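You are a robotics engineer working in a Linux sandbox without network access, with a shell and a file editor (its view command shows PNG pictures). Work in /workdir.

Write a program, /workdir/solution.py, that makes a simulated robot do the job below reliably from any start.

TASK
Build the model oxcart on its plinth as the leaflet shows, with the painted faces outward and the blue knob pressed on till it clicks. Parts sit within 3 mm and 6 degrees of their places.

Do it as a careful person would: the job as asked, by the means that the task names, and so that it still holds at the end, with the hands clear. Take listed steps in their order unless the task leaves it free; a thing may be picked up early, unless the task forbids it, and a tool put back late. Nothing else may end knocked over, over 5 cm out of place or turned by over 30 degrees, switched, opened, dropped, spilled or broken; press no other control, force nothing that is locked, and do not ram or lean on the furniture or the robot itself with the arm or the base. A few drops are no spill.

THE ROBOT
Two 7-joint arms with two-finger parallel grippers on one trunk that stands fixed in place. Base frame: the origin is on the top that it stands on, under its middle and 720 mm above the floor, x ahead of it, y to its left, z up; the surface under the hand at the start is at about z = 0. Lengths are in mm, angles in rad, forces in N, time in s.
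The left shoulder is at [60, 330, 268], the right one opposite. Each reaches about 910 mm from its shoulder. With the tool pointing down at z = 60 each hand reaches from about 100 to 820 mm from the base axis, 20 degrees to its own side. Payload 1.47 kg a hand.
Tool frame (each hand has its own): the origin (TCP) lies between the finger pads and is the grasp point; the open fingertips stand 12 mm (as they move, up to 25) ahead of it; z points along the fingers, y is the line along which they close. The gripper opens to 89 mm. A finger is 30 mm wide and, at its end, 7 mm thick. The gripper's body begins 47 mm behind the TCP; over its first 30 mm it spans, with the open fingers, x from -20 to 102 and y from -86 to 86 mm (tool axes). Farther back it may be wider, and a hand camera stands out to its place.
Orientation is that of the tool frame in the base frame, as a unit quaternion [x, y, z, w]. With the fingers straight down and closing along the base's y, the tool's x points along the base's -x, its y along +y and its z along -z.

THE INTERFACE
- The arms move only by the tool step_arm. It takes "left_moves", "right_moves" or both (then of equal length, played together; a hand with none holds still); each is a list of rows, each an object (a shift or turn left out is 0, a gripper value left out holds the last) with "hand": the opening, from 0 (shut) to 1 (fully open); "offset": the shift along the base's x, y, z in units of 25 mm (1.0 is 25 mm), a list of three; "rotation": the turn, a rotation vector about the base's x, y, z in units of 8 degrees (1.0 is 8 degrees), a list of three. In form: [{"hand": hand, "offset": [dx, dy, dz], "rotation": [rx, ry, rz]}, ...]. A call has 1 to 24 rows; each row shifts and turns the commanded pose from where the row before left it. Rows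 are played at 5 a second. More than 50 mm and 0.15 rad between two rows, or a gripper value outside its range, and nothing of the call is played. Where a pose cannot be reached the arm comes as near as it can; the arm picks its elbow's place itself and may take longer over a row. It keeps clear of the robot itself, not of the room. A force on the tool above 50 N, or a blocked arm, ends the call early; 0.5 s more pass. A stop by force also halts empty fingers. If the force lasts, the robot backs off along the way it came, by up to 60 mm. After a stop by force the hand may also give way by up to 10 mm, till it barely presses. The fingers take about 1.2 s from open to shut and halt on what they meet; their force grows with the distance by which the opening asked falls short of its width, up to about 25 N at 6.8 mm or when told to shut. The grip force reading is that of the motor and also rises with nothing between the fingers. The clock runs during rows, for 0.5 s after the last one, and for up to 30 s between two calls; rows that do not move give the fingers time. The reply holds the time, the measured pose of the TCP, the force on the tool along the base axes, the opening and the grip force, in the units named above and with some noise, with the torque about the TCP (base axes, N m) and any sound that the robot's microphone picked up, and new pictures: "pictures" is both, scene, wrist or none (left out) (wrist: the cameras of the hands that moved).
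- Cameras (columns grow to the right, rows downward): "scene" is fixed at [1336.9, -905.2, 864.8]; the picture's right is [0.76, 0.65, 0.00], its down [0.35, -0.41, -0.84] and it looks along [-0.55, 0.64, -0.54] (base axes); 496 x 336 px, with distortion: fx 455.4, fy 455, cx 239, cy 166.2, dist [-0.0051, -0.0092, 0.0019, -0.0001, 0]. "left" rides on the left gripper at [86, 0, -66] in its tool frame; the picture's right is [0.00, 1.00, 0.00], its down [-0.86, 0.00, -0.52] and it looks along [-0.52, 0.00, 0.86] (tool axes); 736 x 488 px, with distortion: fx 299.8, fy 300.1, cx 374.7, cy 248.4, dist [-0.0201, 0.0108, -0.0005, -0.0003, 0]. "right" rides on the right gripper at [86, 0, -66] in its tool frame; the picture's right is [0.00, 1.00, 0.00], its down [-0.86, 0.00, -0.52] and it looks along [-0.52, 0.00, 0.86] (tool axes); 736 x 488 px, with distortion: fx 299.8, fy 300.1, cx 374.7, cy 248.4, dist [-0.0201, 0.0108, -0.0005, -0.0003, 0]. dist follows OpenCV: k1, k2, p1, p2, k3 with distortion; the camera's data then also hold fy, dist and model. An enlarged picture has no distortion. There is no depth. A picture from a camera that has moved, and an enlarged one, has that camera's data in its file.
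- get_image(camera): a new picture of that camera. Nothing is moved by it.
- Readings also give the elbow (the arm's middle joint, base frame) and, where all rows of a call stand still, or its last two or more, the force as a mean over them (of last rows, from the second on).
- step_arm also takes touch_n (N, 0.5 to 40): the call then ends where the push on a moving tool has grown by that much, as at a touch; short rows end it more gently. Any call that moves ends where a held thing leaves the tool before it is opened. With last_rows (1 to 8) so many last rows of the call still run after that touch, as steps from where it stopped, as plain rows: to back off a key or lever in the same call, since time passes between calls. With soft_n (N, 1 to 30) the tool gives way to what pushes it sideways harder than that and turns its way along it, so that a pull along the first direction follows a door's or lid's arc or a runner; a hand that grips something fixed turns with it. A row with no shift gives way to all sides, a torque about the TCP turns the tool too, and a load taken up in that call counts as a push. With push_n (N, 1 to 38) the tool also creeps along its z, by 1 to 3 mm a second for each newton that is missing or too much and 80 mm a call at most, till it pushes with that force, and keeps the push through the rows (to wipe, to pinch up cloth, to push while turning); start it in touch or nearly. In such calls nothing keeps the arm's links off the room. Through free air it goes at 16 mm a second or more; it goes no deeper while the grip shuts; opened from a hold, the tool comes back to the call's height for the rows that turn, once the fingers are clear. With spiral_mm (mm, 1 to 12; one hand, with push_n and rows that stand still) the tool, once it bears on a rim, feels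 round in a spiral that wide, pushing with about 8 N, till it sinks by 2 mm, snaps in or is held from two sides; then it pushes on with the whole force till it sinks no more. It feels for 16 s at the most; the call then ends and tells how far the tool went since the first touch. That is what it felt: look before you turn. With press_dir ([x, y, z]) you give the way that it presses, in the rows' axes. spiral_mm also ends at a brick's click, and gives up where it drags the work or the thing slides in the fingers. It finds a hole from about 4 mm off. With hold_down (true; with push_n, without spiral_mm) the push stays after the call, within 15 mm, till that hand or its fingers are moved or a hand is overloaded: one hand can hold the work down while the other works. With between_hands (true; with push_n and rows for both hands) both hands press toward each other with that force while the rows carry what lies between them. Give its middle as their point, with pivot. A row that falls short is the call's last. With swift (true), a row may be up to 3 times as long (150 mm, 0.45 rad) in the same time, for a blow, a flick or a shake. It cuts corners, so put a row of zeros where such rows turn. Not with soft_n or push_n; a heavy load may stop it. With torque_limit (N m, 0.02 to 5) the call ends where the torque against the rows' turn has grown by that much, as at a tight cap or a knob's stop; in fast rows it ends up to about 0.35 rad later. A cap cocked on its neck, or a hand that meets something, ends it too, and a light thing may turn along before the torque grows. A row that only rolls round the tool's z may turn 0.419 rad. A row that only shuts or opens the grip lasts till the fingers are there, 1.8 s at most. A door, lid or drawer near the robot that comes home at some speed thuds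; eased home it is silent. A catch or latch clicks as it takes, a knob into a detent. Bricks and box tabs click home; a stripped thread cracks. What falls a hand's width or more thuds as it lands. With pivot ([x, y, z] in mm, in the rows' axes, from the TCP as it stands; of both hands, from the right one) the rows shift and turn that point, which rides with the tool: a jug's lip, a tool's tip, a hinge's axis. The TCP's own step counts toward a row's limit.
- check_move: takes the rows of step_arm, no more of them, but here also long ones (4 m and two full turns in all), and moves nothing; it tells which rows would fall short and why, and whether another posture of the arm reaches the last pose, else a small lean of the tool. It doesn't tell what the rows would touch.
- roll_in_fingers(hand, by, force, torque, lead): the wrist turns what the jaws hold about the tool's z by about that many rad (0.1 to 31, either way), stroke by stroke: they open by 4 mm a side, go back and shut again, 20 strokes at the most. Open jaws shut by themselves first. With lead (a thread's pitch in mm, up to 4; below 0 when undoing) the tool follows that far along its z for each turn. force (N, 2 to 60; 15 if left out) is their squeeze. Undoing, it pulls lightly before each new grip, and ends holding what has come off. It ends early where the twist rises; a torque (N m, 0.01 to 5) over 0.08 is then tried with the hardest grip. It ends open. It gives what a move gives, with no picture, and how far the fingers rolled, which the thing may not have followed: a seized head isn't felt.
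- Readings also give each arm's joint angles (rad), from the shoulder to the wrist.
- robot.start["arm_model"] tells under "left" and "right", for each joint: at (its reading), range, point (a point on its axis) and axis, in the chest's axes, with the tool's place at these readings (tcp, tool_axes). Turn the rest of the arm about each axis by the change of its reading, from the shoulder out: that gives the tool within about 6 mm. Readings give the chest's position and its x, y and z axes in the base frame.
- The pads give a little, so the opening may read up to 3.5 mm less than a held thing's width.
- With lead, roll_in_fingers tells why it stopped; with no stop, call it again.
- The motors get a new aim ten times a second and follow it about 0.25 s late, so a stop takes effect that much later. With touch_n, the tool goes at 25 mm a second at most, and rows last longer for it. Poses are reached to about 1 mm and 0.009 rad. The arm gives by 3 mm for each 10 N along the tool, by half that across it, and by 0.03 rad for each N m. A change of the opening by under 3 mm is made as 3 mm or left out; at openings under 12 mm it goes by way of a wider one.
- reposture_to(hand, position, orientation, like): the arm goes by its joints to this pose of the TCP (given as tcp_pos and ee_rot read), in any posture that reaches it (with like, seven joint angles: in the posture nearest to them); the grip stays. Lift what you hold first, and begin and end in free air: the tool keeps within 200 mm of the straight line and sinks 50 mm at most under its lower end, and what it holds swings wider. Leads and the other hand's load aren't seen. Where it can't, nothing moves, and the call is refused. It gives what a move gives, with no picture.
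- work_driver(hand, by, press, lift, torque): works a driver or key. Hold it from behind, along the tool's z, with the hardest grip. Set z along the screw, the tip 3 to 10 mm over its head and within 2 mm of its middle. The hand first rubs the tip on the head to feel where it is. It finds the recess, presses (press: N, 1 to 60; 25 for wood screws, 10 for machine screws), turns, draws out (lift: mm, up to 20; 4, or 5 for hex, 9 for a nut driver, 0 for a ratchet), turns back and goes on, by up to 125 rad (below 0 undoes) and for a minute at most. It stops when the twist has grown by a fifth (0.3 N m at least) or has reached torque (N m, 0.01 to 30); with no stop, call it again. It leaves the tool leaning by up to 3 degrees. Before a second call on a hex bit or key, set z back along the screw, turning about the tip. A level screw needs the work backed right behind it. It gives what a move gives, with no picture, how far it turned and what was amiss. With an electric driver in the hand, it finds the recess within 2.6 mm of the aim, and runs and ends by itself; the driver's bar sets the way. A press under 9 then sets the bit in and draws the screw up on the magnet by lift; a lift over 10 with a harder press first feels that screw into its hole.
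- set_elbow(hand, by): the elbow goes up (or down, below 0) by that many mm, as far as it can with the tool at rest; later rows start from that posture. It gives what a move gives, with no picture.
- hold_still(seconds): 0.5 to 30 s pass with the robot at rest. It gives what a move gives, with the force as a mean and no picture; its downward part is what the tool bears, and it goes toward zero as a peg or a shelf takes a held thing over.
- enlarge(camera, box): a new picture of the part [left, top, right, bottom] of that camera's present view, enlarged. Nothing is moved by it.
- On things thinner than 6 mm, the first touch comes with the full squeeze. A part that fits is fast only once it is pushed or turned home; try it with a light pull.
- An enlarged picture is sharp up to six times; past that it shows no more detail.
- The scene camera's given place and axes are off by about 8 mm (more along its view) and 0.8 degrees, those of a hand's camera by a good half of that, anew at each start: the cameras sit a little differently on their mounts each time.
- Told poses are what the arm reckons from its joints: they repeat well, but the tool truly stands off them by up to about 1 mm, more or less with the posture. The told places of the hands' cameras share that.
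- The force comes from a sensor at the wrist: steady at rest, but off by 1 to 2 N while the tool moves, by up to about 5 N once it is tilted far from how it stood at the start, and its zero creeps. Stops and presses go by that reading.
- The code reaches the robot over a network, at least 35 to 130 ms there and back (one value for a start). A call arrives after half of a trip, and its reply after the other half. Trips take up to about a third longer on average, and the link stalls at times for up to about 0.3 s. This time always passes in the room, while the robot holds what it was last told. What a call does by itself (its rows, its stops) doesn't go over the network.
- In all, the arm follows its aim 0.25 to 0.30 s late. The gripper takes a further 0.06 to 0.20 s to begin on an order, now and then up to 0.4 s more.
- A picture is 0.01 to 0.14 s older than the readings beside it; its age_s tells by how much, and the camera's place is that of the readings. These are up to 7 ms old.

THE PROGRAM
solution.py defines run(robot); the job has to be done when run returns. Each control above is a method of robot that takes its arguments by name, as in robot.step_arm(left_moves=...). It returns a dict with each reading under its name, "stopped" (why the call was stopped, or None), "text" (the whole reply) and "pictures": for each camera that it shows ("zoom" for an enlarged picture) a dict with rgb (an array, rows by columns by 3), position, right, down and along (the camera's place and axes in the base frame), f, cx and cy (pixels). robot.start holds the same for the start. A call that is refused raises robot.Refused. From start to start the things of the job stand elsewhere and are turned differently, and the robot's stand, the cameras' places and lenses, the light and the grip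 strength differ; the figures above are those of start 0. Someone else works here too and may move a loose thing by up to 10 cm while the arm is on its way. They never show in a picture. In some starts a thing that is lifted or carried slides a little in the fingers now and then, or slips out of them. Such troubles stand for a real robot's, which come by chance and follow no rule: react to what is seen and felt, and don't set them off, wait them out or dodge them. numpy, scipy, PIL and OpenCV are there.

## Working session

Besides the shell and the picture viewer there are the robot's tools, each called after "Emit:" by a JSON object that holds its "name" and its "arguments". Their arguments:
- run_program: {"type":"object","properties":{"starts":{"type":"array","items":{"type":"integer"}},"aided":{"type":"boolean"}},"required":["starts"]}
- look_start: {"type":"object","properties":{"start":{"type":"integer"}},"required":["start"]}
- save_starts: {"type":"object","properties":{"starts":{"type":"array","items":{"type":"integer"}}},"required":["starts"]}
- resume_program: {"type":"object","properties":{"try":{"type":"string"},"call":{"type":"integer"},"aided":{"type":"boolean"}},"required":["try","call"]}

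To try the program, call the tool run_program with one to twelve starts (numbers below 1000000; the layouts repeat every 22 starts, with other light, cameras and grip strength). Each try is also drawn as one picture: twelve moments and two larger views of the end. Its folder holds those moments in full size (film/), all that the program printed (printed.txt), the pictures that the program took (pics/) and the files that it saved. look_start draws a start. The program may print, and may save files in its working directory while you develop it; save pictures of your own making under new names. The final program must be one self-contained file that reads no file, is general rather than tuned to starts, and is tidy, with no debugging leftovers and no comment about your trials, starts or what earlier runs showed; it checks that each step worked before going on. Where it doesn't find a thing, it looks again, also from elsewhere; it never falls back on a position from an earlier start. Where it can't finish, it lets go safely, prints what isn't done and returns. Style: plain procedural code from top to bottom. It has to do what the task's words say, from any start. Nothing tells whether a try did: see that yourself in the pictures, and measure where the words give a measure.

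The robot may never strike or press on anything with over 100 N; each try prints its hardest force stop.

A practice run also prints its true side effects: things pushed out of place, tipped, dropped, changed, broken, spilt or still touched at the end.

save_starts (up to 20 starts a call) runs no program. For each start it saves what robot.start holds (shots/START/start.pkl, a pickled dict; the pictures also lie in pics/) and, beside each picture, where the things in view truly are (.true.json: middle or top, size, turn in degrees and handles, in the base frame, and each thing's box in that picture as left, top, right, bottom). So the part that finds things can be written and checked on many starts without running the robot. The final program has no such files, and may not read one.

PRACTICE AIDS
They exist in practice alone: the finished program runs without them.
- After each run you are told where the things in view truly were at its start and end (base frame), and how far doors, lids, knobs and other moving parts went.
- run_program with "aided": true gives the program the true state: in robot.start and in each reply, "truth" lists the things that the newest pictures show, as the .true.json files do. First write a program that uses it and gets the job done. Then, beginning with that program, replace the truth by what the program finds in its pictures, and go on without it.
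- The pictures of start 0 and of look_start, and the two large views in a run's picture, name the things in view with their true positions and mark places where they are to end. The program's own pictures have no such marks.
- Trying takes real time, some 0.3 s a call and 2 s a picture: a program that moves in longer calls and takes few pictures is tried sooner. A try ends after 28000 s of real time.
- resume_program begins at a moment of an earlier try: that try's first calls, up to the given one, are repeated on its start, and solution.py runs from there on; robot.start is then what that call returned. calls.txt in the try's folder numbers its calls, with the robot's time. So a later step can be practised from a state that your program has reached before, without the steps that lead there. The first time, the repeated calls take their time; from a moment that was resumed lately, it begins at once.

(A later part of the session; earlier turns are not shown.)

```bash
cd /workdir; cat src/f_arm.py
```

```text
# ---------------------------------------------------------------- moving the arms

WIDEST = 88.8
CELL = 3.5
DOWN = turn(X, 180)


class Trouble(Exception):
    """Something went otherwise than planned; the text says what."""


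class NoWay(Trouble):
    """A hand cannot get to a place; nothing has moved."""


def call(control, **arguments):
    """Uses one of the robot's controls and notes how the hands then stand."""
    try:
        reply = getattr(STATE["robot"], control)(**arguments)
    except STATE["robot"].Refused as refusal:
        raise Trouble(f"{control} was refused ({refusal})") from refusal
    note_readings(reply)
    STATE["heard"] += str(reply.get("heard") or "")
    return reply


def note_readings(reply):
    for hand in HANDS:
        if hand + "_tcp_pos" in reply:
            told = shift(*reply[hand + "_tcp_pos"])
            told[:3, :3] = Rotation.from_quat(reply[hand + "_ee_rot"]).as_matrix()
            STATE["stances"][hand] = dict(told=told, width=reply[hand + "_width"], error=STATE["errors"][hand],
                                          angles=np.array(reply[hand + "_joint angles"]),
                                          force=np.array(reply.get(hand + "_mean force", reply[hand + "_ft_force"])))


def tool(hand):
    return tool_pose(STATE["stances"][hand])


def other(hand):
    return HANDS[hand == "left"]


def held_by(hand):
    return [thing for thing in STATE["things"] if thing["parent"] == hand]


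def apart(first, second):
    """The distance (mm) and the angle (degrees) between two poses."""
    step = untwist(inverse(first) @ second)
    return np.linalg.norm(step[:3]), np.degrees(np.linalg.norm(step[3:]))


def between(start, goal, share):
    """The pose that lies so far along the straight way from one pose to another."""
    return start @ twist(share * untwist(inverse(start) @ goal))


def arm_at(hand, angles):
    """The tool's pose at these joint angles, with each joint's axis and a point on it."""
    model = STATE["arms"][hand]
    pose, axes, points = STATE["chest"], [], []
    for axis, point, angle in zip(unit(np.array(model["axis"])), np.array(model["point"]), angles - model["at"]):
        axes.append(pose[:3, :3] @ axis)
        points.append(carry(pose, point))
        link = twist(np.r_[0, 0, 0, axis * angle])
        link[:3, 3] = point - link[:3, :3] @ point
        pose = pose @ link
    end = shift(*model["tcp"])
    end[:3, :3] = np.transpose(model["tool_axes"])
    return pose @ end, np.array(axes), np.array(points)


def angles_for(hand, goal, like=None):
    """Joint angles that put the tool at a pose, with the elbow up or like the given ones; None where there are none."""
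    model = STATE["arms"][hand]
    wrist = goal[:3, 3] - 200 * goal[:3, 2] - carry(STATE["chest"], np.array(model["point"][0]))
    if np.linalg.norm(wrist) > 730:
        return None
    angles = np.array([np.arctan2(wrist[1], wrist[0]) * model["axis"][0][2], 0.2, 0, 1.5, 0, 1.2, 0]) if like is None else like.copy()
    if like is None:
        pose, axes, _ = arm_at(hand, angles)
        angles[6] = axes[6] @ pose[:3, 2] * np.arctan2(goal[:3, 0] @ pose[:3, 1], goal[:3, 0] @ pose[:3, 0])
    free = [0, 1, 3, 4, 5, 6]
    for _ in range(30):
        pose, axes, points = arm_at(hand, angles)
        error = np.r_[(goal - pose)[:3, 3] / 300, cv2.Rodrigues(goal[:3, :3] @ pose[:3, :3].T)[0][:, 0]]
        if np.linalg.norm(error) < 2e-3:
            angles[6] = angles[6] if like is not None else (angles[6] + np.pi) % (2 * np.pi) - np.pi
            return angles if joint_room(hand, angles) > 0.03 else None
        rates = np.c_[np.cross(axes, pose[:3, 3] - points) / 300, axes][free].T
        change = np.linalg.solve(rates.T @ rates + 1e-3 * np.eye(6), rates.T @ error)
        angles[free] += change / max(1, np.abs(change).max() / 0.4)
    return None


def joint_room(hand, angles):
    lowest, highest = np.transpose(STATE["arms"][hand]["range"])
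    return min((angles - lowest).min(), (highest - angles).min())


def strain(hand, angles):
    """The cost of a posture: near a joint's end, with a straight wrist, or at full stretch."""
    if angles is None:
        return np.inf
    joints = arm_at(hand, angles)[2]
    excess = ((0.3 - joint_room(hand, angles)) / 0.15, (0.3 - abs(angles[5])) / 0.2, (np.linalg.norm(joints[4] - joints[0]) - 610) / 20)
    return (np.maximum(excess, 0) ** 2).sum()


def arm_spine(hand, angles):
    """Points along the middle of an arm, from its foot to its flange."""
    joints = arm_at(hand, angles)[2]
    joints = np.r_[[joints[0] * (1, 1, 0)], joints]
    return np.concatenate([np.linspace(a, b, int(np.linalg.norm(b - a) / 50) + 2)[1:] for a, b in zip(joints, joints[1:])])


def surroundings(hand, but=(), with_other_arm=True):
    """What a hand has to keep clear of: the things and the other hand, as shapes and as points, and the other arm's spine."""
    things = [thing for thing in STATE["things"] if thing["parent"] != hand and not among(thing, but)
              and (thing["kind"] == "plinth" or not thing.get("lost"))]
    stance = STATE["stances"][other(hand)]
    shapes = [(shape_of(thing["kind"]), pose_of(thing)) for thing in things] + [(hand_shape(round(stance["width"])), tool_pose(stance))] * with_other_arm
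    return dict(shapes=shapes, cloud=np.concatenate([carry(pose, shape["cloud"]) for shape, pose in shapes]),
                spine=arm_spine(other(hand), stance["angles"])[:None if with_other_arm else 6])


def gap_to(cloud, shape, pose, enough):
    """How far a shape at a pose stays from these points and from the table; at most enough."""
    corners = carry(pose, shape["corners"])
    near = cloud[((cloud > corners.min(0) - enough) & (cloud < corners.max(0) + enough)).all(1)]
    near = carry(inverse(pose), near)
    near = near[((near > shape["corners"].min(0) - enough) & (near < shape["corners"].max(0) + enough)).all(1)]
    return min(enough, corners[:, 2].min(), depth_inside(shape, near).min(initial=enough))


def arm_gap(hand, angles, around):
    """How far an arm's links and its hand stay from the other arm, and its links from all else."""
    spine, pose = arm_spine(hand, angles), arm_at(hand, angles)[0]
    body = np.r_[spine, carry(pose, np.array([(0, 0, -100), (0, 0, -40), (60, 0, -90)]))]
    tall = around["cloud"][around["cloud"][:, 2] > spine[10:, 2].min() - 100][::3]
    return min(cdist(body, around["spine"]).min() - 100, spine[10:, 2].min() - 60, cdist(spine[10:], tall).min(initial=1e3) - 55)


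def loads_of(hand):
    """The shapes of a hand and of what it holds, with their poses in the tool frame."""
    return ([(hand_shape(round(STATE["stances"][hand]["width"])), np.eye(4))]
            + [(shape_of(thing["kind"]), inverse(tool(hand)) @ pose_of(thing)) for thing in held_by(hand)])


def load_gap(hand, pose, around, enough):
    """How far a hand and what it holds would stay from all else, with the tool at this pose."""
    return min(gap_to(around["cloud"], shape, pose @ place, enough) for shape, place in loads_of(hand))


def aim_of(hand):
    """Where a hand has been told to be. It rests within a millimetre of that, unless something holds it back."""
    return STATE["aims"][hand] @ twist(STATE["errors"][hand]["step"])


def rows_between(starts, ends, pace):
    """For each hand the rows, equally many, that take it straight from one pose to another by pace mm a row at most."""
    steps = {hand: np.r_[(ends[hand] - starts[hand])[:3, 3] / 25, np.degrees(untwist(ends[hand] @ inverse(starts[hand]))[3:]) / 8] for hand in ends}
    count = int(max(max(np.linalg.norm(step[:3]) * 25 / pace, np.linalg.norm(step[3:]) * 1.2) for step in steps.values())) + 1
    return {hand: [dict(offset=list(step[:3] / count), rotation=list(step[3:] / count))] * count for hand, step in steps.items()}


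def play(rows, **options):
    """Plays the hands' rows. Returns why it was stopped, or None."""
    for first in range(0, max(map(len, rows.values())), 24):
        stopped = call("step_arm", **{hand + "_moves": own[first:first + 24] for hand, own in rows.items()}, **options)["stopped"]
        if stopped:
            STATE["aims"].update({hand: STATE["stances"][hand]["told"] for hand in rows})
            return stopped
    return None


def move(goals, pace=30.0, **options):
    """Moves hands straight to poses. Returns why it was stopped, or None."""
    starts = dict(STATE["aims"])
    ends = {hand: goal @ inverse(twist(STATE["errors"][hand]["step"])) for hand, goal in goals.items()}
    STATE["aims"].update(ends)
    stopped = play(rows_between(starts, ends, pace), **options)
    for hand in ends if "row's line" in (stopped or "") else ():
        way, done = (ends[hand] - starts[hand])[:3, 3], (STATE["aims"][hand] - starts[hand])[:3, 3]
        STATE["aims"][hand] = between(starts[hand], ends[hand], done @ way / (way @ way + 1e-6))
    return stopped


def go(hand, goal, pace=30.0):
    """Moves a hand straight to a pose through free air. Unless it is rising fast, it halts at a touch."""
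    for _ in range(2):
        rising = pace > 12 and goal[2, 3] > tool(hand)[2, 3] + 5
        stopped = move({hand: goal}, pace, **{} if rising else dict(touch_n=12))
        if stopped:
            raise Trouble(f"the {hand} hand was {stopped}")
        if max(apart(tool(hand), goal)) < 2.5:
            return
        STATE["aims"][hand] = STATE["stances"][hand]["told"]
    if max(apart(tool(hand), goal)) > 6:
        raise Trouble(f"the {hand} hand does not reach its place")


def set_width(hand, width):
    """Opens or shuts a gripper. Returns the opening that it then has."""
    if abs(STATE["stances"][hand]["width"] - width) > 1.5:
        call("step_arm", **{hand + "_moves": [dict(hand=float(min(width / WIDEST, 1)))]})
        call("hold_still", seconds=0.5)
    return STATE["stances"][hand]["width"]


def leg_is_clear(hand, start, goal, around, margin):
    """Whether the straight way between two poses keeps the margin, or at least as clear as its ends do."""
    distance, angle = apart(start, goal)
    gaps = [load_gap(hand, between(start, goal, share), around, margin) for share in np.linspace(0, 1, int(distance / 12 + angle / 6) + 2)]
    return min(gaps) >= min(gaps[0], gaps[-1]) - 1


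def swing_is_clear(hand, first, last, around):
    """Whether an arm keeps well clear of everything while its joints turn from one posture to another."""
    for angles in np.linspace(first, last, int(np.abs((last - first) * (25, 25, 10, 20, 10, 10, 5)).max()) + 2):
        if load_gap(hand, arm_at(hand, angles)[0], around, 18) < 18 or arm_gap(hand, angles, around) < 0:
            return False
    return True


def way_up(hand, pose, like, level, aside, around):
    """A pose in free air over the given one, where the hand and its load clear this level, with its joint angles; or None."""
    lowest = load_gap(hand, shift(0, -pose[1, 3], 0) @ pose, dict(cloud=np.zeros((0, 3))), 500)
    raised = shift(*aside, max(level - lowest, 0)) @ pose
    angles = angles_for(hand, raised, like)
    if angles is not None and swing_is_clear(hand, angles, angles, around) and leg_is_clear(hand, pose, raised, around, 6 if any(aside) else 12):
        return raised, angles
    return None


def way_on(hand, angles, around):
    """Some pose, with its joint angles, to which an arm can swing from this posture; or None."""
    dice, rest = STATE["dice"], angles_for(hand, rest_pose(hand))
    further = (angles + dice.random() * (rest - angles) * (dice.random(7) < 0.6) + dice.normal(0, 0.15, 7)) * (1, 1, 0, 1, 1, 1, 1)
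    pose = arm_at(hand, further)[0]
    return (pose, further) if strain(hand, further) < 1 and pose[0, 3] > 280 and swing_is_clear(hand, angles, further, around) else None


def swing(hand, pose, angles):
    """Turns an arm by its joints to a pose."""
    STATE["errors"][hand] = dict(step=np.zeros(6), slack=STANCE_SLACK)
    reply = call("reposture_to", hand=hand, position=list(pose[:3, 3]), like=list(angles),
                 orientation=list(Rotation.from_matrix(pose[:3, :3]).as_quat()))
    STATE["aims"][hand] = STATE["stances"][hand]["told"] if reply["stopped"] else pose
    if reply["stopped"]:
        raise Trouble(f"the {hand} arm was {reply['stopped']}")


def route(hand, goal, around):
    """A clear way to a pose, sought from both of its ends: the poses and postures between which the arm swings, or None."""
    dice, trees, ends = STATE["dice"], ([], []), ((tool(hand), STATE["stances"][hand]["angles"]), (goal, None))
    for attempt, side in itertools.product(range(150), (0, 1)):
        if attempt < 6 or attempt % 3 == 0 or not trees[side]:
            aside = dice.normal(0, 45, 2) * (attempt >= 6)
            path = [way_up(hand, *ends[side], (100, 150, 200, 270, 50, 350, 120)[attempt % 7], aside, around)]
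        else:
            path = trees[side][dice.integers(len(trees[side]))]
            path = path + [way_on(hand, path[-1][1], around)]
        if path[-1] and not any(np.allclose(path[-1][0], known[-1][0]) for known in trees[side]):
            trees[side].append(path)
            for facing in sorted(trees[1 - side], key=lambda known: np.abs(known[-1][1] - path[-1][1])[:6].sum())[:4]:
                if swing_is_clear(hand, path[-1][1], facing[-1][1], around):
                    return (path + facing[::-1])[::1 - 2 * side]
    return None


def cells_of(points):
    """The cells of the height map over which these points lie."""
    return tuple(np.moveaxis(np.clip(points[..., :2] / CELL + 300, 0, 599).astype(np.int32), -1, 0))


def height_map(hand):
    """How high the things stand on each cell of the table, but for what this hand holds."""
    heights, tops = np.zeros((600, 600), np.float32), []
    for shape, pose in surroundings(hand, (), False)["shapes"]:
        tops += [carry(pose, solid["corners"]) for solid in shape["solids"]]
    for corners in sorted(tops, key=lambda corners: corners[:, 2].max()):
        cv2.fillConvexPoly(heights, cv2.convexHull(np.c_[cells_of(corners)[::-1]]), float(corners[:, 2].max()))
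    return heights


def low_route(hand, goal, around):
    """Poses along the straight way to a pose, only so high that the hand and its load clear what stands there; or None."""
    start, angles, last = tool(hand), STATE["stances"][hand]["angles"], angles_for(hand, goal)
    if last is None:
        return None
    cloud, heights = surroundings(hand, (), False)["cloud"], np.zeros((600, 600), np.float32)
    np.maximum.at(heights, cells_of(cloud), cloud[:, 2])
    heights = cv2.dilate(heights, cv2.getStructuringElement(cv2.MORPH_ELLIPSE, (13, 13))) + 20
    load, poses, levels = np.concatenate([carry(place, shape["cloud"]) for shape, place in loads_of(hand)]), [], [start[2, 3]]
    for share in np.linspace(0, 1, int(max(apart(start, goal)[0] / 14, np.abs(last - angles).max() / 0.1)) + 2):
        poses.append(arm_at(hand, angles + share * (last - angles))[0])
        poses[-1][:3, 3] = (start + share * (goal - start))[:3, 3] * (1, 1, 0)
        points = carry(poses[-1], load)
        levels.append((heights[cells_of(points)] - points[:, 2]).max())
    levels = np.max([levels[:-1], levels[1:], levels[2:] + [goal[2, 3]]], axis=0)
    levels = np.minimum(np.maximum.accumulate(levels), np.maximum.accumulate(levels[::-1])[::-1])
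    poses = [shift(0, 0, level) @ pose for level, pose in zip(levels, poses)]
    for pose in poses:
        angles = angles_for(hand, pose, angles)
        if angles is None or arm_gap(hand, angles, around) < 0 or load_gap(hand, pose, around, 3) < 3:
            return None
    return poses if leg_is_clear(hand, start, poses[0], around, 8) and leg_is_clear(hand, poses[-1], goal, around, 8) else None


def follow(hand, poses):
    """Carries what a hand holds steadily along these poses."""
    legs = zip([STATE["aims"][hand]] + poses, poses)
    STATE["errors"][hand], STATE["aims"][hand] = dict(step=np.zeros(6), slack=STANCE_SLACK), poses[-1]
    stopped = play({hand: [row for start, end in legs for row in rows_between({hand: start}, {hand: end}, 15)[hand]]})
    if stopped:
        raise Trouble(f"the {hand} hand was {stopped}")


def travel(hand, goal):
    """Takes a hand through free air to a pose: straight where that is near and clear, else up, across and down. Parts are carried low."""
    around, (distance, angle) = surroundings(hand), apart(tool(hand), goal)
    if load_gap(hand, goal, around, 1) < 0:
        raise NoWay(f"there is no room for the {hand} hand")
    if (distance < 180 and angle < 30 and angles_for(hand, goal, STATE["stances"][hand]["angles"]) is not None
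            and leg_is_clear(hand, tool(hand), goal, around, 12)):
        return go(hand, goal, 12 if held_by(hand) else 30)
    poses = held_by(hand) and low_route(hand, goal, around)
    if poses:
        follow(hand, poses)
        return go(hand, goal, 12)
    stops = route(hand, goal, around)
    if stops is None:
        raise NoWay(f"there is no clear way for the {hand} hand")
    if apart(tool(hand), stops[0][0])[0] > 1:
        go(hand, stops[0][0])
    for pose, angles in stops[1:]:
        swing(hand, pose, angles)
    if apart(stops[-1][0], goal)[0] > 0.5:
        go(hand, goal)


def rest_pose(hand):
    side = 1 if hand == "left" else -1
    return shift(330, side * 480, 300) @ turn(Z, -side * 90) @ DOWN


def park(hand):
    """Takes a hand out of the other's way, to its own side. If the other one hems it in, that one goes first."""
    if apart(tool(hand), rest_pose(hand))[0] > 30:
        try:
            travel(hand, rest_pose(hand))
        except NoWay:
            for each in (other(hand), hand):
                travel(each, rest_pose(each))
```

```bash
cd /workdir; cat src/g_look.py src/h_plan.py
```

```text
# ---------------------------------------------------------------- looking

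LOOSE_PARTS = ("yoke", "bar", "bar", "sack", "sack", "knob", "pin", "pin")
# Views of the left half of the table: the spot looked at, the heading from which, and the lean.
SURVEY = [(380, 400, 180, 35), (540, 240, 135, 35), (540, 400, 90, 20), (520, 40, 45, 20),
          (620, 240, 0, 20), (470, 300, 315, 10), (380, 80, 270, 35), (460, 320, 225, 35)]
CONVINCING = 0.22


def look(hand, zoom_on=None):
    """A view from a hand's camera: all of it, or enlarged about a spot."""
    call("hold_still", seconds=0.5)
    if zoom_on is None:
        view = make_view(hand, call("get_image", camera=hand)["pictures"][hand], STATE["stances"])
        STATE["lenses"][hand] = dict(hand=hand, lens=view["lens"], on_tool=view["on_tool"], size=np.array(view["rgb"].shape[1::-1]))
        return view
    whole = dict(STATE["lenses"][hand], stances=STATE["stances"])
    part = whole["size"] * np.clip(100 / np.linalg.norm(camera_pose(whole)[:3, 3] - zoom_on), 0.25, 0.6)
    corner = np.clip(project(whole, inverse(camera_pose(whole)), zoom_on) - part / 2, 0, whole["size"] - part)
    return make_view(hand, call("enlarge", camera=hand, box=[int(n) for n in (*corner, *corner + part)])["pictures"]["zoom"], STATE["stances"])


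def viewpoint(spot, heading, lean, distance):
    """The tool pose whose camera sees a spot from this heading, lean and distance."""
    return shift(*spot) @ turn(Z, heading) @ turn(Y, lean - 20) @ DOWN @ shift(*-CAMERA_AT - distance * turn(Y, -20)[:3, 2])


def go_and_see(hand, targets, eyes, distances, sweep=()):
    """Puts a free hand where its camera sees these points, from a direction unlike those of the given eyes.

    It keeps out of the sweep, the (shape, pose) pairs through which the other hand is going to move.
    """
    around, options, spot = surroundings(hand), [], targets.mean(0)
    around["cloud"] = np.concatenate([around["cloud"]] + [carry(pose, shape["cloud"]) for shape, pose in sweep])
    set_width(hand, WIDEST)
    for heading, lean, distance in itertools.product(range(0, 360, 30), (15, 35, 55), distances):
        pose = viewpoint(spot, heading, lean, distance)
        eye = carry(pose, CAMERA_AT)
        alike = max([(unit(eye - spot) @ unit(earlier - spot)) ** 2 for earlier in eyes], default=0)
        cost = 4 * max(alike - 0.3, 0) + 6 * hidden(targets, eye, around["shapes"]).mean() + distance / 150 + abs(lean - 35) / 100
        options.append((cost + apart(tool(hand), pose)[1] / 600, pose))
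    for _, pose in sorted(options, key=lambda option: option[0]):
        angles = angles_for(hand, pose)
        if angles is not None and strain(hand, angles) < 1 and load_gap(hand, pose, around, 30) == 30 and arm_gap(hand, angles, around) > 30:
            try:
                travel(hand, pose)
                return True
            except NoWay:
                continue
    return False


def views_of(spot, count, distances=(190, 250, 320)):
    """Views of a spot from several directions, by the free hand that is nearest to it."""
    hand = HANDS[int(spot[1] < 0)]
    hand = other(hand) if held_by(hand) else hand
    park(other(hand))
    views = []
    while len(views) < count and go_and_see(hand, spot + 6 * np.r_[np.eye(3), -np.eye(3)[:2]], [camera_pose(view)[:3, 3] for view in views], distances):
        views.append(look(hand))
    return views


def survey_views():
    """Views of the whole table, each hand seeing its own half."""
    views = []
    for hand, side in zip(HANDS, SIGNS):
        park(other(hand))
        for x, y, heading, lean in SURVEY * (not held_by(hand)):
            set_width(hand, WIDEST)
            try:
                travel(hand, viewpoint((x, side * y, 0), side * heading, lean, 370))
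                views.append(look(hand))
            except Trouble:
                continue
    return views


def find(kind, views, area, anyhow=False):
    """A thing of this kind that is not yet known, or None. A doubtful one is looked at from nearer by."""
    tried = []
    for score, thing in search(kind, views, area, anyhow):
        spot = centre_of(thing)
        if score > 1.5 * CONVINCING or score > CONVINCING and shape_of(kind)["radius"] > 150:
            return thing
        if score > -0.03 and all(np.linalg.norm(spot - earlier) > 30 for earlier in tried):
            tried.append(spot)
            reach = 15 + shape_of(kind)["radius"] / 2
            closer = views_of(spot, 3, (190, 250, 320) if reach < 70 else (370,))
            for score, thing in search(kind, closer, np.array([spot[:2] - reach, spot[:2] + reach]), reach < 70)[:1]:
                if score > CONVINCING:
                    return thing
    return None


def find_anywhere(kind, views):
    """Finds a thing in these views of the table or else in new ones."""
    for attempt in range(3):
        thing = find(kind, views, table_area(), attempt > 0 and shape_of(kind)["radius"] < 150)
        if thing:
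            return thing
        if attempt == 1:
            views = [view for spot in itertools.product((330, 620), (-420, -140, 140, 420)) for view in views_of(np.r_[spot, 0], 2, (300,))]
    raise Trouble(f"a {kind} is nowhere to be seen")


def find_table(views):
    """Fits the table's edges, and with them the higher table and the mill that stand to its left."""
    tables, fits = STATE["tables"], []
    for aside in (-45, -15, 15, 45):
        tables["step"] = np.array([0, aside, 0, 0, 0, 0.0])
        adjust(views, [tables], [tables], (30, 20, 12, 6, 3))
        fits.append((agreement(tables, views)[0], tables["step"]))
    tables["step"] = max(fits, key=lambda fit: fit[0])[1]


def survey():
    """Learns how the cameras sit and where all things are."""
    views, fingers = survey_views(), []
    for hand in HANDS:
        own = [view for view in views if view["hand"] == hand]
        balance_colours(own)
        fingers.append(calibrate_on_fingers(own))
    find_table(views)
    for tray, parts in HOLDERS.items():
        holder = find_anywhere("full_" + tray, views)
        seat(holder, None, pose_of(holder), RESTING)["kind"] = tray
        STATE["things"] += [holder] + [seat(dict(kind=kind), holder, place, slack((1.5, 1, 0.7), (2, 1, 1))) for kind, place in parts]
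    STATE["built"]["plinth"] = find_anywhere("plinth", views)
    STATE["things"].append(STATE["built"]["plinth"])
    things = STATE["things"][1:]
    adjust(views, things, things + errors_in(views) + list(STATE["mounts"].values()), (6, 4, 3, 2, 2), fingers)
    for kind in ("leaflet", *LOOSE_PARTS):
        STATE["things"].append(find_anywhere(kind, views))


def find_again(thing):
    """Looks for a lost thing, first near the spot where it was and then all over the table."""
    near = centre_of(thing)[:2]
    views = views_of(np.r_[np.clip(near, (300, -480), (660, 480)), 20], 3, (300, 350))
    area = np.clip([near - 180, near + 180], *table_area())
    found = find(thing["kind"], views, area) or find(thing["kind"], views, area, True) or find_anywhere(thing["kind"], survey_views())
    thing.update(found, lost=False)


# ---------------------------------------------------------------- choosing grips

# How far a hand stands back from a part to look at it, and how wide it opens for that.
BACK_OFF, PEEPING = 55.0, 60
# For each part its holds: the point between the pads, the line of closing, the width there, and how poor a hold it is.
HOLDS = dict(
    chassis=[((42, 0, 3), Y, 16, 0), ((60, 0, 3), Y, 16, 1), ((85, 0, 3), Y, 16, 3)] + [((0, s * 42, 0), X, 22, 4) for s in SIGNS],
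    wheel=[((0, 0, 31), Y, 11.4, 0), ((0, 0, 45), Y, 11.4, 2), ((0, 10, 0), X, 28, 3), ((0, -10, 0), X, 28, 3)],
    pin=[((0, 0, 31), Y, 12.8, 0), ((0, 0, 2), Y, 4.7, 2)],
    side=[((x, 0, z), Y, 7.6, abs(x) / 50 + (z > 40)) for x in (0, 25, -25) for z in (30, 44)] + [((x, 0, 25.6), Z, 51.3, 3) for x in (0, 30, -30)],
    gate=[((0, 0, 36), Y, 6.4, 0), ((0, 0, 49), Y, 6.4, 1), ((0, 0, 28.4), X, 77.4, 4)] + [((x, 0, 28.4), Z, 56.8, 3) for x in (0, 20, -20)],
    sack=[((0, 0, 70), Y, 29, 0), ((0, 0, 38), Y, 48, 2), ((0, 0, 22), Y, 48, 2.5)],
    bar=[((0, y, z), axis, width, abs(y) / 60) for y in (0, 25, -25) for z, axis, width in ((8.2, X, 16), (5.75, Z, 11.5))],
    yoke=[((0, 0, 16), X, 15.4, 0), ((0, 0, 10.8), Z, 21.6, 4)]
    + [hold for s in SIGNS for hold in (((0, s * 32, 16), X, 15.4, 1.5), ((0, s * 54, 12.5), Z, 25, 2))],
    knob=[((0, 0, 10), Y, 18.2, 0)])


@functools.lru_cache(None)
def symmetries(kind):
    """The turns that leave a part as it is."""
    if kind in SPIN_AXIS:
        return [turn(SPIN_AXIS[kind], angle) for angle in range(0, 360, 15)]
    return [np.eye(4)] if kind in ("chassis", "side") else [np.eye(4), HALF_TURN]


@functools.lru_cache(None)
def grips_of(kind):
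    """The ways to take a part: each the tool's pose in the part's frame, the width, and a cost."""
    grips = []
    on_pad = [*itertools.product((13, 9, 5), (0, 7, -7)), (3.5, 0), (3.5, 11), (3.5, -11)]
    for (point, axis, width, cost), sign, pitch, (depth, aside) in itertools.product(HOLDS[kind], SIGNS, range(0, 360, 15), on_pad):
        ahead = -Z if axis[2] == 0 else Y
        frame = shift(*point)
        frame[:3, :3] = np.c_[np.cross(sign * axis, ahead), sign * axis, ahead]
        if pitch == 0 if kind == "wheel" and axis is Y else sign > 0 or kind not in SPIN_AXIS:
            grips.append(dict(tool=frame @ turn(Y, pitch) @ shift(-aside, 0, depth - tip_ahead(width)), width=width,
                              cost=cost + ((13 - depth) / 8) ** 2 + abs(aside) / 14))
    return grips


def lean_cost(pose):
    return (np.arccos(np.clip(-pose[2, 2], -1, 1)) / 0.6) ** 2


def stand_at(hand, kind, grip, pose, lead, around):
    """What it costs to stand in a grip on a part at this pose, and to come or go along the lead: (cost, opening)."""
    at = pose @ grip["tool"]
    shut, back = hand_shape(round(grip["width"])), at @ shift(0, 0, -BACK_OFF)
    cloud = np.r_[around["cloud"], carry(pose, shape_of(kind)["cloud"])]
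    tight = gap_to(around["cloud"], shut, at, 4)
    if tight < 0:
        return np.inf, None
    postures = [angles_for(hand, where) for where in (at, back, shift(*lead) @ at)]
    cost = max(strain(hand, angles) for angles in postures)
    if cost == np.inf or arm_gap(hand, postures[0], around) < 15:
        return np.inf, None
    cost += 3 * (hidden(carry(pose, shape_of(kind)["skin"][:12, :3]), carry(back, CAMERA_AT), around["shapes"]).mean() > 0.7)
    cost += 2 * sum(max(apart(at, earlier)) < 16 for earlier in STATE["tried"] if np.abs(earlier - at).max() < 16)
    tight = min([tight, gap_to(cloud, hand_shape(PEEPING), back, 4)] + [gap_to(around["cloud"], shut, shift(*share * lead) @ at, 4) for share in (0.2, 0.5, 1)])
    options = []
    for spare in (18, 12, 7):
        opening = min(grip["width"] + spare, WIDEST)
        gap = min(gap_to(cloud, hand_shape(round(opening)), between(at, back, share), min(tight, 4)) for share in (0, 0.25, 0.55, 1))
        options.append((cost + (18 - spare) / 20 + (4 - gap) ** 2 / 3 if gap >= 0 else np.inf, opening))
    return min(options)


def best_stand(hand, kind, grip, poses, lead, around, limit):
    """Of a part's equal poses, the one where a grip stands best, if it costs less than the limit."""
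    best = dict(cost=limit, pose=None)
    for pose in sorted(poses, key=lambda pose: lean_cost(pose @ grip["tool"])):
        cost = lean_cost(pose @ grip["tool"]) + max(pose[1, 3] * (-1 if hand == "left" else 1) + 50, 0) / 400
        if cost < best["cost"] - 0.1:
            further, opening = stand_at(hand, kind, grip, pose, lead, around)
            best = dict(cost=cost + further, pose=pose, opening=opening) if cost + further < best["cost"] else best
    return best


def fits(kind, grip):
    """Whether the hand keeps clear of the very part that it takes in this grip."""
    if "fits" not in grip:
        grip["fits"] = depth_inside(hand_shape(round(grip["width"] + 3)), carry(inverse(grip["tool"]), shape_of(kind)["cloud"])).min() > 0.2
    return grip["fits"]


def equal_poses(kind, pose):
    return [pose @ symmetry for symmetry in symmetries(kind)]


def least_lean(poses, grip):
    """The cost of the least lean that a hand has in this grip, on a part at one of these poses."""
    return (np.arccos(np.clip(-(np.array(poses)[:, 2, :3] @ grip["tool"][:3, 2]).min(), -1, 1)) / 0.6) ** 2


def grip_in(hand):
    """The grip in which a hand now holds its part."""
    thing = held_by(hand)[0]
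    return dict(tool=inverse(pose_of(thing)) @ tool(hand), width=thing["width"])


def way_off(thing):
    """The shift that frees a part from where it lies: off the axle for a wheel that sits on it, else straight up."""
    if thing["kind"] == "wheel" and "chassis" in STATE["built"]:
        chassis = pose_of(STATE["built"]["chassis"])
        x, y, z = (inverse(chassis) @ pose_of(thing))[:3, 3]
        if np.hypot(x, z) < 10 and abs(y) < 114:
            return chassis[:3, 1] * (np.copysign(118, y) - y)
    return max(40, ENTRY[thing["kind"]][2] + 5) * Z


def sweep_of(stand, grip):
    """The (shape, pose) pairs through which an open hand moves to a stand."""
    return [(hand_shape(round(max(stand["opening"], PEEPING * (back > 50)))), stand["pose"] @ grip["tool"] @ shift(0, 0, -back)) for back in (0, 25, BACK_OFF)]


def plan_fetch(things, goals=None, lead=None, handover=False, ignored=(), limit=16):
    """The best thing, hand and grip for picking one of the things up, or None.

    With goal poses, the grip has to suit one of these as well, or else to let the other hand take over in one that does.
    """
    options, best, direct, sequels = [], None, goals and not handover, {}
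    for thing in things:
        starts = np.array(equal_poses(thing["kind"], pose_of(thing)))
        for grip in grips_of(thing["kind"]):
            leans = least_lean(starts, grip), least_lean(goals, grip) if direct else 0
            if max(leans) < 4.5:
                options.append((grip["cost"] + sum(leans), leans, thing, starts, grip))
    around = {(hand, id(thing)): surroundings(hand, [thing, *ignored], False) for hand in HANDS for thing in things}
    takers = {hand: suited_grips(other(hand), things[0]["kind"], goals, lead, [*things, *ignored]) for hand in HANDS if handover}
    for bound, leans, thing, starts, grip in sorted(options, key=lambda option: option[0]):
        if bound > limit - 0.3:
            break
        for hand in HANDS if fits(thing["kind"], grip) else ():
            near, key = around[hand, id(thing)], (hand, id(grip))
            if direct and key not in sequels:
                sequels[key] = best_stand(hand, thing["kind"], grip, goals, lead, near, limit - grip["cost"] - leans[0])
            later = sequels[key] if direct else dict(cost=0, pose=np.eye(4))
            if later["pose"] is None:
                continue
            stand = best_stand(hand, thing["kind"], grip, starts, way_off(thing), near, limit - grip["cost"] - later["cost"])
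            if stand["pose"] is not None and (not handover or plan_handover(thing, hand, grip, takers[hand])):
                limit = grip["cost"] + stand["cost"] + later["cost"]
                best = dict(thing=thing, hand=hand, opening=stand["opening"], width=grip["width"], cost=limit,
                            tool=inverse(pose_of(thing)) @ stand["pose"] @ grip["tool"],
                            sweep=sweep_of(stand, grip) + (sweep_of(later, grip) if direct else []))
    return best


def both_can_stand(poses, but=()):
    """Whether the arms reach these poses of both tools at ease, clear of each other and of the things."""
    postures = {hand: angles_for(hand, poses[hand]) for hand in HANDS}
    if sum(strain(hand, postures[hand]) for hand in HANDS) > 1:
        return False
    return all(arm_gap(hand, postures[hand], dict(surroundings(hand, but, False), spine=arm_spine(other(hand), postures[other(hand)]))) > 15
               for hand in HANDS)


def meeting_place(thing, tools):
    """A pose of a part in the air at which both hands can stand in these grips on it, or None."""
    turns, shape = np.tile(np.eye(4), (1500, 1, 1)), shape_of(thing["kind"])
    turns[:, :3, :3] = Rotation.random(len(turns), random_state=0).as_matrix()
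    ease = sum((turns @ tools[hand])[:, :3, 2] @ (0.2, -0.7 * side, -0.7) + 0.1 * (turns @ tools[hand])[:, 2, 0] for hand, side in zip(HANDS, SIGNS))
    cloud, middle = surroundings("left", [thing], False)["cloud"], pose_of(STATE["built"]["plinth"])[1, 3]
    for index, (aside, height) in itertools.product(np.argsort(-ease)[:25], ((-220, 170), (220, 190), (-170, 240), (170, 240), (0, 300))):
        pose = shift(490, middle + aside, height) @ turns[index] @ shift(*-shape["centre"])
        loads = [(shape, pose)] + [(hand_shape(60), pose @ tools[hand] @ shift(0, 0, -back)) for hand in HANDS for back in (0, 130)]
        if (all(gap_to(cloud, load, at, 35) == 35 for load, at in loads)
                and all(both_can_stand({hand: pose @ tools[hand] @ shift(0, 0, -back) for hand in HANDS}, [thing]) for back in (0, 130))):
            return pose
    return None


def suited_grips(hand, kind, goals, lead, but):
    """The best grips in which a hand can set a part in at one of the goal poses, best first."""
    around, suited = surroundings(hand, but, False), []
    for grip in sorted(grips_of(kind), key=lambda grip: grip["cost"] + least_lean(goals, grip))[:150]:
        stand = best_stand(hand, kind, grip, goals, lead, around, 8) if fits(kind, grip) else dict(pose=None)
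        if stand["pose"] is not None:
            suited.append((grip["cost"] + stand["cost"], grip))
    return [grip for _, grip in sorted(suited, key=lambda pair: pair[0])[:40]]


def plan_handover(thing, giver, held, grips):
    """How and where the other hand can take over a part in one of these grips from a hand that has it in the held grip; or None."""
    kind, taker, aloft = thing["kind"], other(giver), shift(0, 0, 1000)
    in_way = np.concatenate([carry(aloft @ held["tool"] @ shift(0, 0, -back), hand_shape(round(min(held["width"] + spare, WIDEST)))["cloud"])
                             for spare, back in ((0, 0), (12, 0), (12, 25), (12, BACK_OFF))])
    for grip, symmetry in itertools.product(grips, symmetries(kind)[::3 if kind in SPIN_AXIS else 1]):
        opening, at = min(grip["width"] + 14, WIDEST), symmetry @ grip["tool"]
        if np.linalg.norm(carry(at, 14 * Z) - carry(held["tool"], 14 * Z)) > 22 and all(
                gap_to(in_way, hand_shape(round(width)), aloft @ at @ shift(0, 0, -back), 4) == 4
                for width, back in ((grip["width"], 0), (opening, 0), (opening, 25), (PEEPING, BACK_OFF), (PEEPING, 130))):
            meeting = meeting_place(thing, {giver: held["tool"], taker: at})
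            if meeting is not None:
                return dict(thing=thing, hand=taker, opening=opening, width=grip["width"], tool=at, meeting=meeting, cost=grip["cost"])
    return None


def plan_rest(hand):
    """Where a hand can set down what it holds: on level ground, clear of the other things and well away from the cart.

    A part that cannot be laid down in this grip is stood on the ground as it hangs.
    """
    thing, grip, around = held_by(hand)[0], grip_in(hand), surroundings(hand, (), False)
    kind, (low, high) = thing["kind"], table_area()
    heights = height_map(hand)
    ground = np.zeros_like(heights)
    ground[tuple(slice(*ends) for ends in cells_of(np.array([low + (120, 15), high - 20])))] = 1
    rooms = {level: cv2.distanceTransform((ground * (np.abs(heights - level) < 2.5)).astype(np.uint8), cv2.DIST_L2, 3) * CELL for level in (0, 8)}
    busy = surroundings(hand, [each for each in STATE["things"] if each["kind"] not in ("plinth", "floor", "leaflet")], False)["cloud"][::4, :2]
    spots = np.mgrid[low[0] + 130:high[0]:20, low[1]:high[1]:20].reshape(2, -1).T
    costs = np.linalg.norm(spots - tool(hand)[:2, 3], axis=1) / 4 + 3 * np.maximum(90 + shape_of(kind)["radius"] - cdist(spots, busy).min(1), 0)
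    for rests in (rests_of(kind), [on_ground(kind, pose_of(thing))]):
        options, lowest = [], [min(equal_poses(kind, rest), key=lambda pose: lean_cost(pose @ grip["tool"])) for rest in rests]
        for rest, yaw, level in itertools.product(lowest, range(0, 360, 45), rooms):
            pose = turn(Z, yaw) @ rest
            room = rooms[level][cells_of(spots[:, None] + carry(pose, shape_of(kind)["skin"][:150, :3])[:, :2])].min(1)
            options += [(cost + 60 * lean_cost(pose @ grip["tool"]) - 5 * min(free, 45), shift(*spot, level) @ pose)
                        for spot, cost, free in zip(spots, costs, room) if free > 6 and lean_cost(pose @ grip["tool"]) < 4.5]
        options.sort(key=lambda option: option[0])
        for first in range(0, min(len(options), 400), 20):
            stand = best_stand(hand, kind, grip, [pose for _, pose in options[first:first + 20]], 40 * Z, around, 8)
            if stand["pose"] is not None:
                return stand
    return None
```

```bash
cd /workdir; cat src/i_job.py
```

```text
# ---------------------------------------------------------------- taking and placing parts

# The leaflet's steps: the part's name, which ends with its kind, what it sits on, and its pose there.
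STEPS = [("chassis", "plinth", shift(-50, 0, 72)),
         ("left wheel", "chassis", shift(0, 66, 0)), ("right wheel", "chassis", HALF_TURN @ shift(0, 66, 0)),
         ("left pin", "chassis", shift(0, 87, -11.5)), ("right pin", "chassis", shift(0, -87, -11.5)),
         ("floor", "chassis", shift(0, 0, 11)),
         ("left side", "floor", shift(0, 44.5, 10)), ("right side", "floor", HALF_TURN @ shift(0, 44.5, 10)),
         ("front gate", "floor", shift(62, 0, 10) @ turn(Z, 90)), ("rear gate", "floor", shift(-62, 0, 10) @ turn(Z, 90)),
         ("front sack", "floor", shift(27.7, 0, 10)), ("rear sack", "floor", shift(-27.7, 0, 10)),
         ("front bar", "floor", shift(62, 0, 67.3)), ("rear bar", "floor", shift(-62, 0, 67.3)),
         ("yoke", "chassis", shift(176.1, 0, 3)), ("knob", "chassis", shift(176.1, 0, 25.3))]
# From a part's place to where it just comes free, in its own axes.
ENTRY = dict(chassis=12 * Z, wheel=44.6 * Y, pin=19.5 * Z, floor=9.6 * Z, side=9.5 * Z, gate=57 * Z, sack=57 * Z, bar=12.2 * Z,
             yoke=25.5 * Z, knob=10.8 * Z)
# How loosely a part sits in its place, and in the fingers.
PLAY = dict(chassis=slack(0.3, (0.5, 0.3, 0.4)), wheel=slack((0.3, 1.5, 0.3), 1), pin=slack((0.3, 0.3, 0.5), 1), floor=slack(0.3, (0.3, 1, 0.3)),
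            side=slack(0.3, (1, 0.2, 0.2)), gate=slack(0.6, 0.7), sack=slack((2, 2, 0.3), 0.5), bar=slack(0.5, 0.4),
            yoke=slack(0.4, (2, 1, 3)), knob=slack((0.3, 0.3, 3), 1))
# The kind of part that keeps a part from coming out again.
LOCKED_BY = dict(plinth="plinth", chassis="wheel", wheel="pin", floor="side", side="gate", gate="bar", yoke="knob")
IN_HAND = slack((2, 0.3, 2), (0.6, 4, 0.6))
HOVER = 18.0


def family_of(thing):
    """A thing with all that it sits on and all that sits on these."""
    return [member for member in STATE["things"] if root_of(member) is root_of(thing)]


def loose_parts(*kinds):
    return [thing for thing in STATE["things"] if thing["kind"] in kinds and not among(thing, STATE["built"].values())]


def lose(thing, why):
    """Notes that a thing has to be looked for again."""
    seat(thing, None, pose_of(thing), FREE)["lost"] = True
    raise Trouble(f"the {thing['kind']} {why}")


def refit(views, things, reaches=(5, 3, 2, 1.5, 1)):
    adjust(views, things, things + errors_in(views), reaches)


def make_sure_of(thing, views, spread, frame, others=()):
    """Whether the views show a thing where it is thought to be, or else at one of the other poses or within the spread, in the given frame."""
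    if agreement(thing, views)[0] < 0.7:
        pose, scenes = pose_of(thing), [known_scene(view, thing) for view in views]
        guesses = [(likeness(thing, views), thing["step"])]
        for guess in [*others] + [best_pose_near(shape_of(thing["kind"]), pose, frame, share * spread, scenes)[1] for share in (0.5, 1, 1)]:
            adjust(views, [set_pose(thing, guess)], [thing], (5, 4, 3, 2, 1.5, 1))
            guesses.append((likeness(thing, views), thing["step"]))
        thing["step"] = max(guesses, key=lambda guess: guess[0])[1]
    return likeness(thing, views) > CONVINCING


def see_in_hand(hand, views):
    """Whether the views bear out how a part lies in the fingers. It may have slid down between them, or tilted."""
    thing, across = held_by(hand)[0], tool(hand)[:3, 1]
    downward = across * across[2] - Z
    for play, spread in ((thing["slack"], slack((6, 0.3, 6), (0.5, 12, 0.5))), (slack(3, 8), slack(4, 10))):
        thing["slack"] = play
        make_sure_of(thing, views, spread, tool(hand), [shift(*slide * downward) @ pose_of(thing) for slide in (-5, 5, 10, 15, 20)])
        edges, _, count = agreement(thing, views)
        if edges > 0.6 or count < 15:
            return True
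    return False


def check_hold(hand):
    for thing in held_by(hand):
        if STATE["stances"][hand]["width"] < max(thing["width"] - 9, 1.5):
            lose(thing, "slipped out of the fingers")


def take(plan):
    """Takes a part, from where it lies or out of the other hand, and draws it clear."""
    hand, thing = plan["hand"], plan["thing"]
    giver = other(hand) if held_by(other(hand)) else None
    park(hand if giver else other(hand))
    set_width(hand, max(plan["opening"], PEEPING))
    STATE["tried"].append(pose_of(thing) @ plan["tool"])
    if giver:
        travel(giver, plan["meeting"] @ grip_in(giver)["tool"])
        travel(hand, pose_of(thing) @ plan["tool"] @ shift(0, 0, -130))
    travel(hand, pose_of(thing) @ plan["tool"] @ shift(0, 0, -BACK_OFF))
    views, expected = [look(hand)] + [look(giver) for _ in held_by(other(hand))], pose_of(thing)
    check_hold(other(hand))
    refit(views, family_of(thing))
    if giver:
        see_in_hand(giver, views)
    elif not make_sure_of(thing, views, slack(3, 4), shift(*centre_of(thing))) and agreement(thing, views)[2] > 15:
        lose(thing, "is not where it was")
    goal = pose_of(thing) @ plan["tool"]
    if apart(goal, expected @ plan["tool"])[0] > 2 and gap_to(surroundings(hand, [thing])["cloud"], hand_shape(round(plan["opening"])), goal, 0) < -1:
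        raise Trouble(f"the {thing['kind']} lies otherwise than it seemed")
    set_width(hand, plan["opening"])
    go(hand, goal @ shift(0, 0, -30), 12)
    if not move({hand: goal}, 3, touch_n=6) and apart(tool(hand), goal)[0] > 1.5:
        go(hand, goal, 3)
    if apart(tool(hand), goal)[0] > 3 or not max(plan["width"] - 7, 1.5) < set_width(hand, 0) < plan["width"] + 4:
        set_width(hand, plan["opening"])
        go(hand, goal @ shift(0, 0, -BACK_OFF), 12)
        if giver:
            raise Trouble(f"the {thing['kind']} could not be handed over")
        lose(thing, "did not come between the fingers")
    slid, former = untwist(inverse(tool(hand)) @ goal) * (1, 0, 1, 0, 1, 0), thing.get("width")
    seat(thing, hand, twist(slid) @ inverse(plan["tool"]), IN_HAND)["width"] = plan["width"]
    if giver:
        set_width(giver, former + 12)
        go(giver, aim_of(giver) @ shift(0, 0, -130), 12)
    else:
        go(hand, shift(*way_off(thing)) @ aim_of(hand), 6)
    check_hold(hand)


def let_go(hand, opening, parent, place):
    """Opens the fingers and draws them back from a part, which then sits on the parent at about this place."""
    thing = held_by(hand)[0]
    last = pose_of(thing)
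    set_width(hand, opening)
    set_pose(seat(thing, parent, place, slack(3, 4)), last)
    go(hand, aim_of(hand) @ shift(0, 0, -BACK_OFF), 10)


def withdraw(hand):
    """Draws a hand that stands close to something away from it: with its part, or else back or up, whichever is freer."""
    around, start = surroundings(hand), tool(hand)
    if load_gap(hand, start, around, 12) < 12:
        ways = [shift(*way_off(thing)) @ start for thing in held_by(hand)] or [shift(0, 0, 60) @ start, start @ shift(0, 0, -60)]
        go(hand, max(ways, key=lambda way: sum(load_gap(hand, between(start, way, share), around, 25) for share in (0.2, 0.5, 1))), 12)


def put_down(hand):
    """Sets what a hand holds on a free spot."""
    stand = plan_rest(hand)
    if stand is None:
        raise Trouble(f"there is no free spot for the {held_by(hand)[0]['kind']}")
    goal = stand["pose"] @ grip_in(hand)["tool"]
    park(other(hand))
    travel(hand, shift(0, 0, 30) @ goal)
    move({hand: shift(0, 0, -6) @ goal}, 2, touch_n=3)
    check_hold(hand)
    let_go(hand, stand["opening"], None, stand["pose"])


def clear_away(sweep, but=None, margin=3):
    """Sets aside the loose parts that lie within these (shape, pose) pairs. Returns whether there were any."""
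    things = [thing for thing in loose_parts(*HOLDS) if thing["parent"] is None and thing is not but]
    things = [thing for thing in things if any(depth_inside(shape, carry(inverse(pose) @ pose_of(thing), shape_of(thing["kind"])["cloud"])).min() < margin
                                               for shape, pose in sweep)]
    for thing in things:
        plan = plan_fetch([thing])
        if plan is None:
            raise Trouble(f"a {thing['kind']} is in the way and there is no grip on it")
        take(plan)
        put_down(plan["hand"])
    return bool(things)


def fetch(kind, goals, lead):
    """Picks up a part of this kind: in a grip that suits its place, or else in one that allows a handover, or else anyhow."""
    parts, others = loose_parts(kind), [thing for thing in loose_parts(*HOLDS) if thing["parent"] is None]
    clear_away([(shape_of(kind), shift(*share * lead) @ goals[0]) for share in (0, 0.3, 0.6, 1)], parts[0] if len(parts) == 1 else None)
    for _ in range(3):
        wishes = itertools.product(((goals, False, 11), (goals, True, 12), (goals, False, 20), (None, False, 20)), ((), others))
        plans = (plan_fetch(parts, places, lead + 15 * Z, handover, ignored, limit) for (places, handover, limit), ignored in wishes)
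        plan = next(filter(None, plans), None)
        if plan is None:
            lose(parts[0], "cannot be gripped as it seems to lie")
        if not clear_away(plan["sweep"], plan["thing"]):
            break
    take(plan)


def cart_agreement(views):
    """The share of the cart's outline that the views bear out."""
    edges, _, counts = np.transpose([agreement(thing, views) for thing in STATE["built"].values()])
    return edges @ counts / (counts.sum() + 1)


def see_cart(views, more=()):
    """Fits the cart and some more things to the views. The plinth slides easily, so it is also sought a little farther off."""
    built, plinth = list(STATE["built"].values()), STATE["built"]["plinth"]
    refit(views, built + list(more))
    if cart_agreement(views) < 0.7:
        for thing in built[1:]:
            thing["step"] = np.zeros(6)
        adjust(views, built, [plinth], (16, 12, 9, 6, 4))
        refit(views, built + list(more))
    if cart_agreement(views) < 0.45:
        lose(plinth, "is not where it was")


def watch_cart(hand, thing, spot):
    """Fits the cart and a part at it to new pictures. With a spot, the other hand's camera looks there too."""
    views = [look(hand)] + ([] if spot is None else [look(other(hand), spot)])
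    check_hold(hand)
    see_cart(views, [thing])
    if thing["parent"] == hand and not see_in_hand(hand, views):
        withdraw(hand)
        put_down(hand)
        lose(thing, "lay askew in the fingers")
    return views


def push_home(hand, kind, aim, way):
    """Pushes the part in a hand along the way into its place. Returns how far short it stays."""
    mouth, felt = np.linalg.norm(ENTRY[kind]) - 2.5, kind == "wheel"
    for _ in range(4):
        move({hand: aim(-1.0)}, 1.5, touch_n=4)
        call("hold_still", seconds=0.5)
        check_hold(hand)
        if (aim(0) - tool(hand))[:3, 3] @ way > mouth and not felt:
            felt = True
            move({hand: aim_of(hand)}, push_n=8, spiral_mm=3, press_dir=list(way))
        short = (aim(0) - tool(hand))[:3, 3] @ way
        if not (4 if kind == "knob" else 1.2) < short < mouth:
            break
    return short


def watch_joint(hand, stand, lead):
    """Brings the other hand's camera to see a held part and what it is to enter. Returns the spot it looks at, or None."""
    thing, cloud = held_by(hand)[0], surroundings(hand, (), False)["cloud"]
    shape = shape_of(thing["kind"])
    mating = cloud[depth_inside(shape, carry(inverse(stand["pose"]), cloud)) < 2]
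    targets = np.r_[carry(pose_of(thing), shape["skin"][:40, :3]), mating[np.argsort(-mating @ lead)[:20]] + HOVER * Z]
    seen = go_and_see(other(hand), targets, [carry(tool(hand), CAMERA_AT)], (250, 320, 390), sweep_of(stand, grip_in(hand)))
    return targets.mean(0) - HOVER * Z if seen else None


def insert(hand, stand, name, parent):
    """Carries the part in a hand to its place on the cart, pushes it home and lets go."""
    thing = held_by(hand)[0]
    kind, place = thing["kind"], inverse(pose_of(parent)) @ stand["pose"]
    lead, depth, nudge = stand["pose"][:3, :3] @ ENTRY[kind], np.linalg.norm(ENTRY[kind]), np.zeros(3)

    def aim(short):
        return pose_of(parent) @ place @ shift(*short * unit(ENTRY[kind]) + nudge) @ inverse(pose_of(thing)) @ tool(hand)

    park(other(hand))
    travel(hand, shift(0, 0, HOVER) @ aim(depth + 4))
    spot = watch_joint(hand, stand, lead)
    watch_cart(hand, thing, spot)
    if apart(aim(0), stand["pose"] @ grip_in(hand)["tool"])[0] > 6 or load_gap(hand, aim(depth + 4), surroundings(hand), 1) < -1:
        raise Trouble(f"the {kind} or the cart has shifted")
    STATE["tried"].append(aim(0))
    if kind == "knob":
        STATE["heard"] = ""
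    for attempt in range(5):
        go(hand, aim(depth + 4), 8)
        watch_cart(hand, thing, spot)
        nudge = np.cross(unit(ENTRY[kind]), STATE["dice"].normal(0, 0.3 * attempt, 3))
        go(hand, aim(depth + 3), 8)
        short = push_home(hand, kind, aim, -unit(lead))
        if kind == "wheel" and short < 12:
            watch_cart(hand, thing, spot)
            short = push_home(hand, kind, aim, -unit(lead))
        if short < (5 if kind == "knob" else 1.5):
            let_go(hand, stand["opening"], parent, place)
            set_width(hand, PEEPING)
            return confirm(name, thing, watch_cart(hand, thing, spot))
    go(hand, aim(depth + 4), 8)
    put_down(hand)
    lose(thing, "does not go into its place")


def confirm(name, thing, views):
    """Counts a part as built if the views show it in its place."""
    STATE["built"].pop(name, None)
    if not make_sure_of(thing, views, slack(4, 6), shift(*centre_of(thing))):
        lose(thing, "is not to be seen in its place")
    weights = dict(knob=(1, 1, 0.4), wheel=(0.5, 1, 0.5)).get(thing["kind"], (1, 1, 1))
    distance, angle = apart(twist(thing["step"] * (*weights, 1, 1, 1)), np.eye(4))
    if distance > 2.2 or angle > 4.5:
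        seen, edges = pose_of(thing), agreement(thing, views)[0]
        if agreement(seat(thing, thing["parent"], thing["seat"], FREE), views)[0] < edges - 0.15:
            seat(thing, None, seen, slack(3, 4))
            raise Trouble(f"the {name} does not sit in its place")
    thing["slack"] = PLAY[thing["kind"]]
    STATE["built"][name] = thing


def inspect():
    """Looks the cart over. A part that has left its place is struck off, to be set in again."""
    built = STATE["built"]
    views = views_of(carry(pose_of(built["plinth"]), np.array([-10, 0, 100])), 4, (280, 340))
    see_cart(views)
    for name, thing in list(built.items()):
        edges, _, count = agreement(thing, views)
        locked = any(part["kind"] == LOCKED_BY.get(thing["kind"]) for part in built.values())
        if count > 30 and not locked and (edges < 0.5 or np.linalg.norm(thing["step"][:3]) > 2.2):
            thing["slack"] = slack(3, 4)
            confirm(name, thing, views)


def fit_part(name, parent, place):
    """Brings a part to its place with one hand, changing hands where the first grip does not suit."""
    kind = name.split()[-1]
    goals, lead = equal_poses(kind, pose_of(parent) @ place), (pose_of(parent) @ place)[:3, :3] @ ENTRY[kind]
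    if not any(held_by(hand) for hand in HANDS):
        fetch(kind, goals, lead)
    for fresh in (True, False):
        hand = next(hand for hand in HANDS if held_by(hand))
        thing, grip = held_by(hand)[0], grip_in(hand)
        stand = best_stand(hand, kind, grip, goals, lead + 15 * Z, surroundings(hand, (), False), 20)
        plan = fresh and stand["cost"] > 11 and plan_handover(thing, hand, grip, suited_grips(other(hand), kind, goals, lead + 15 * Z, [thing]))
        if not plan:
            break
        take(plan)
    if stand["pose"] is None:
        put_down(hand)
        raise Trouble(f"no grip was found in which the {kind} can be set in")
    insert(hand, stand, name, parent)
```

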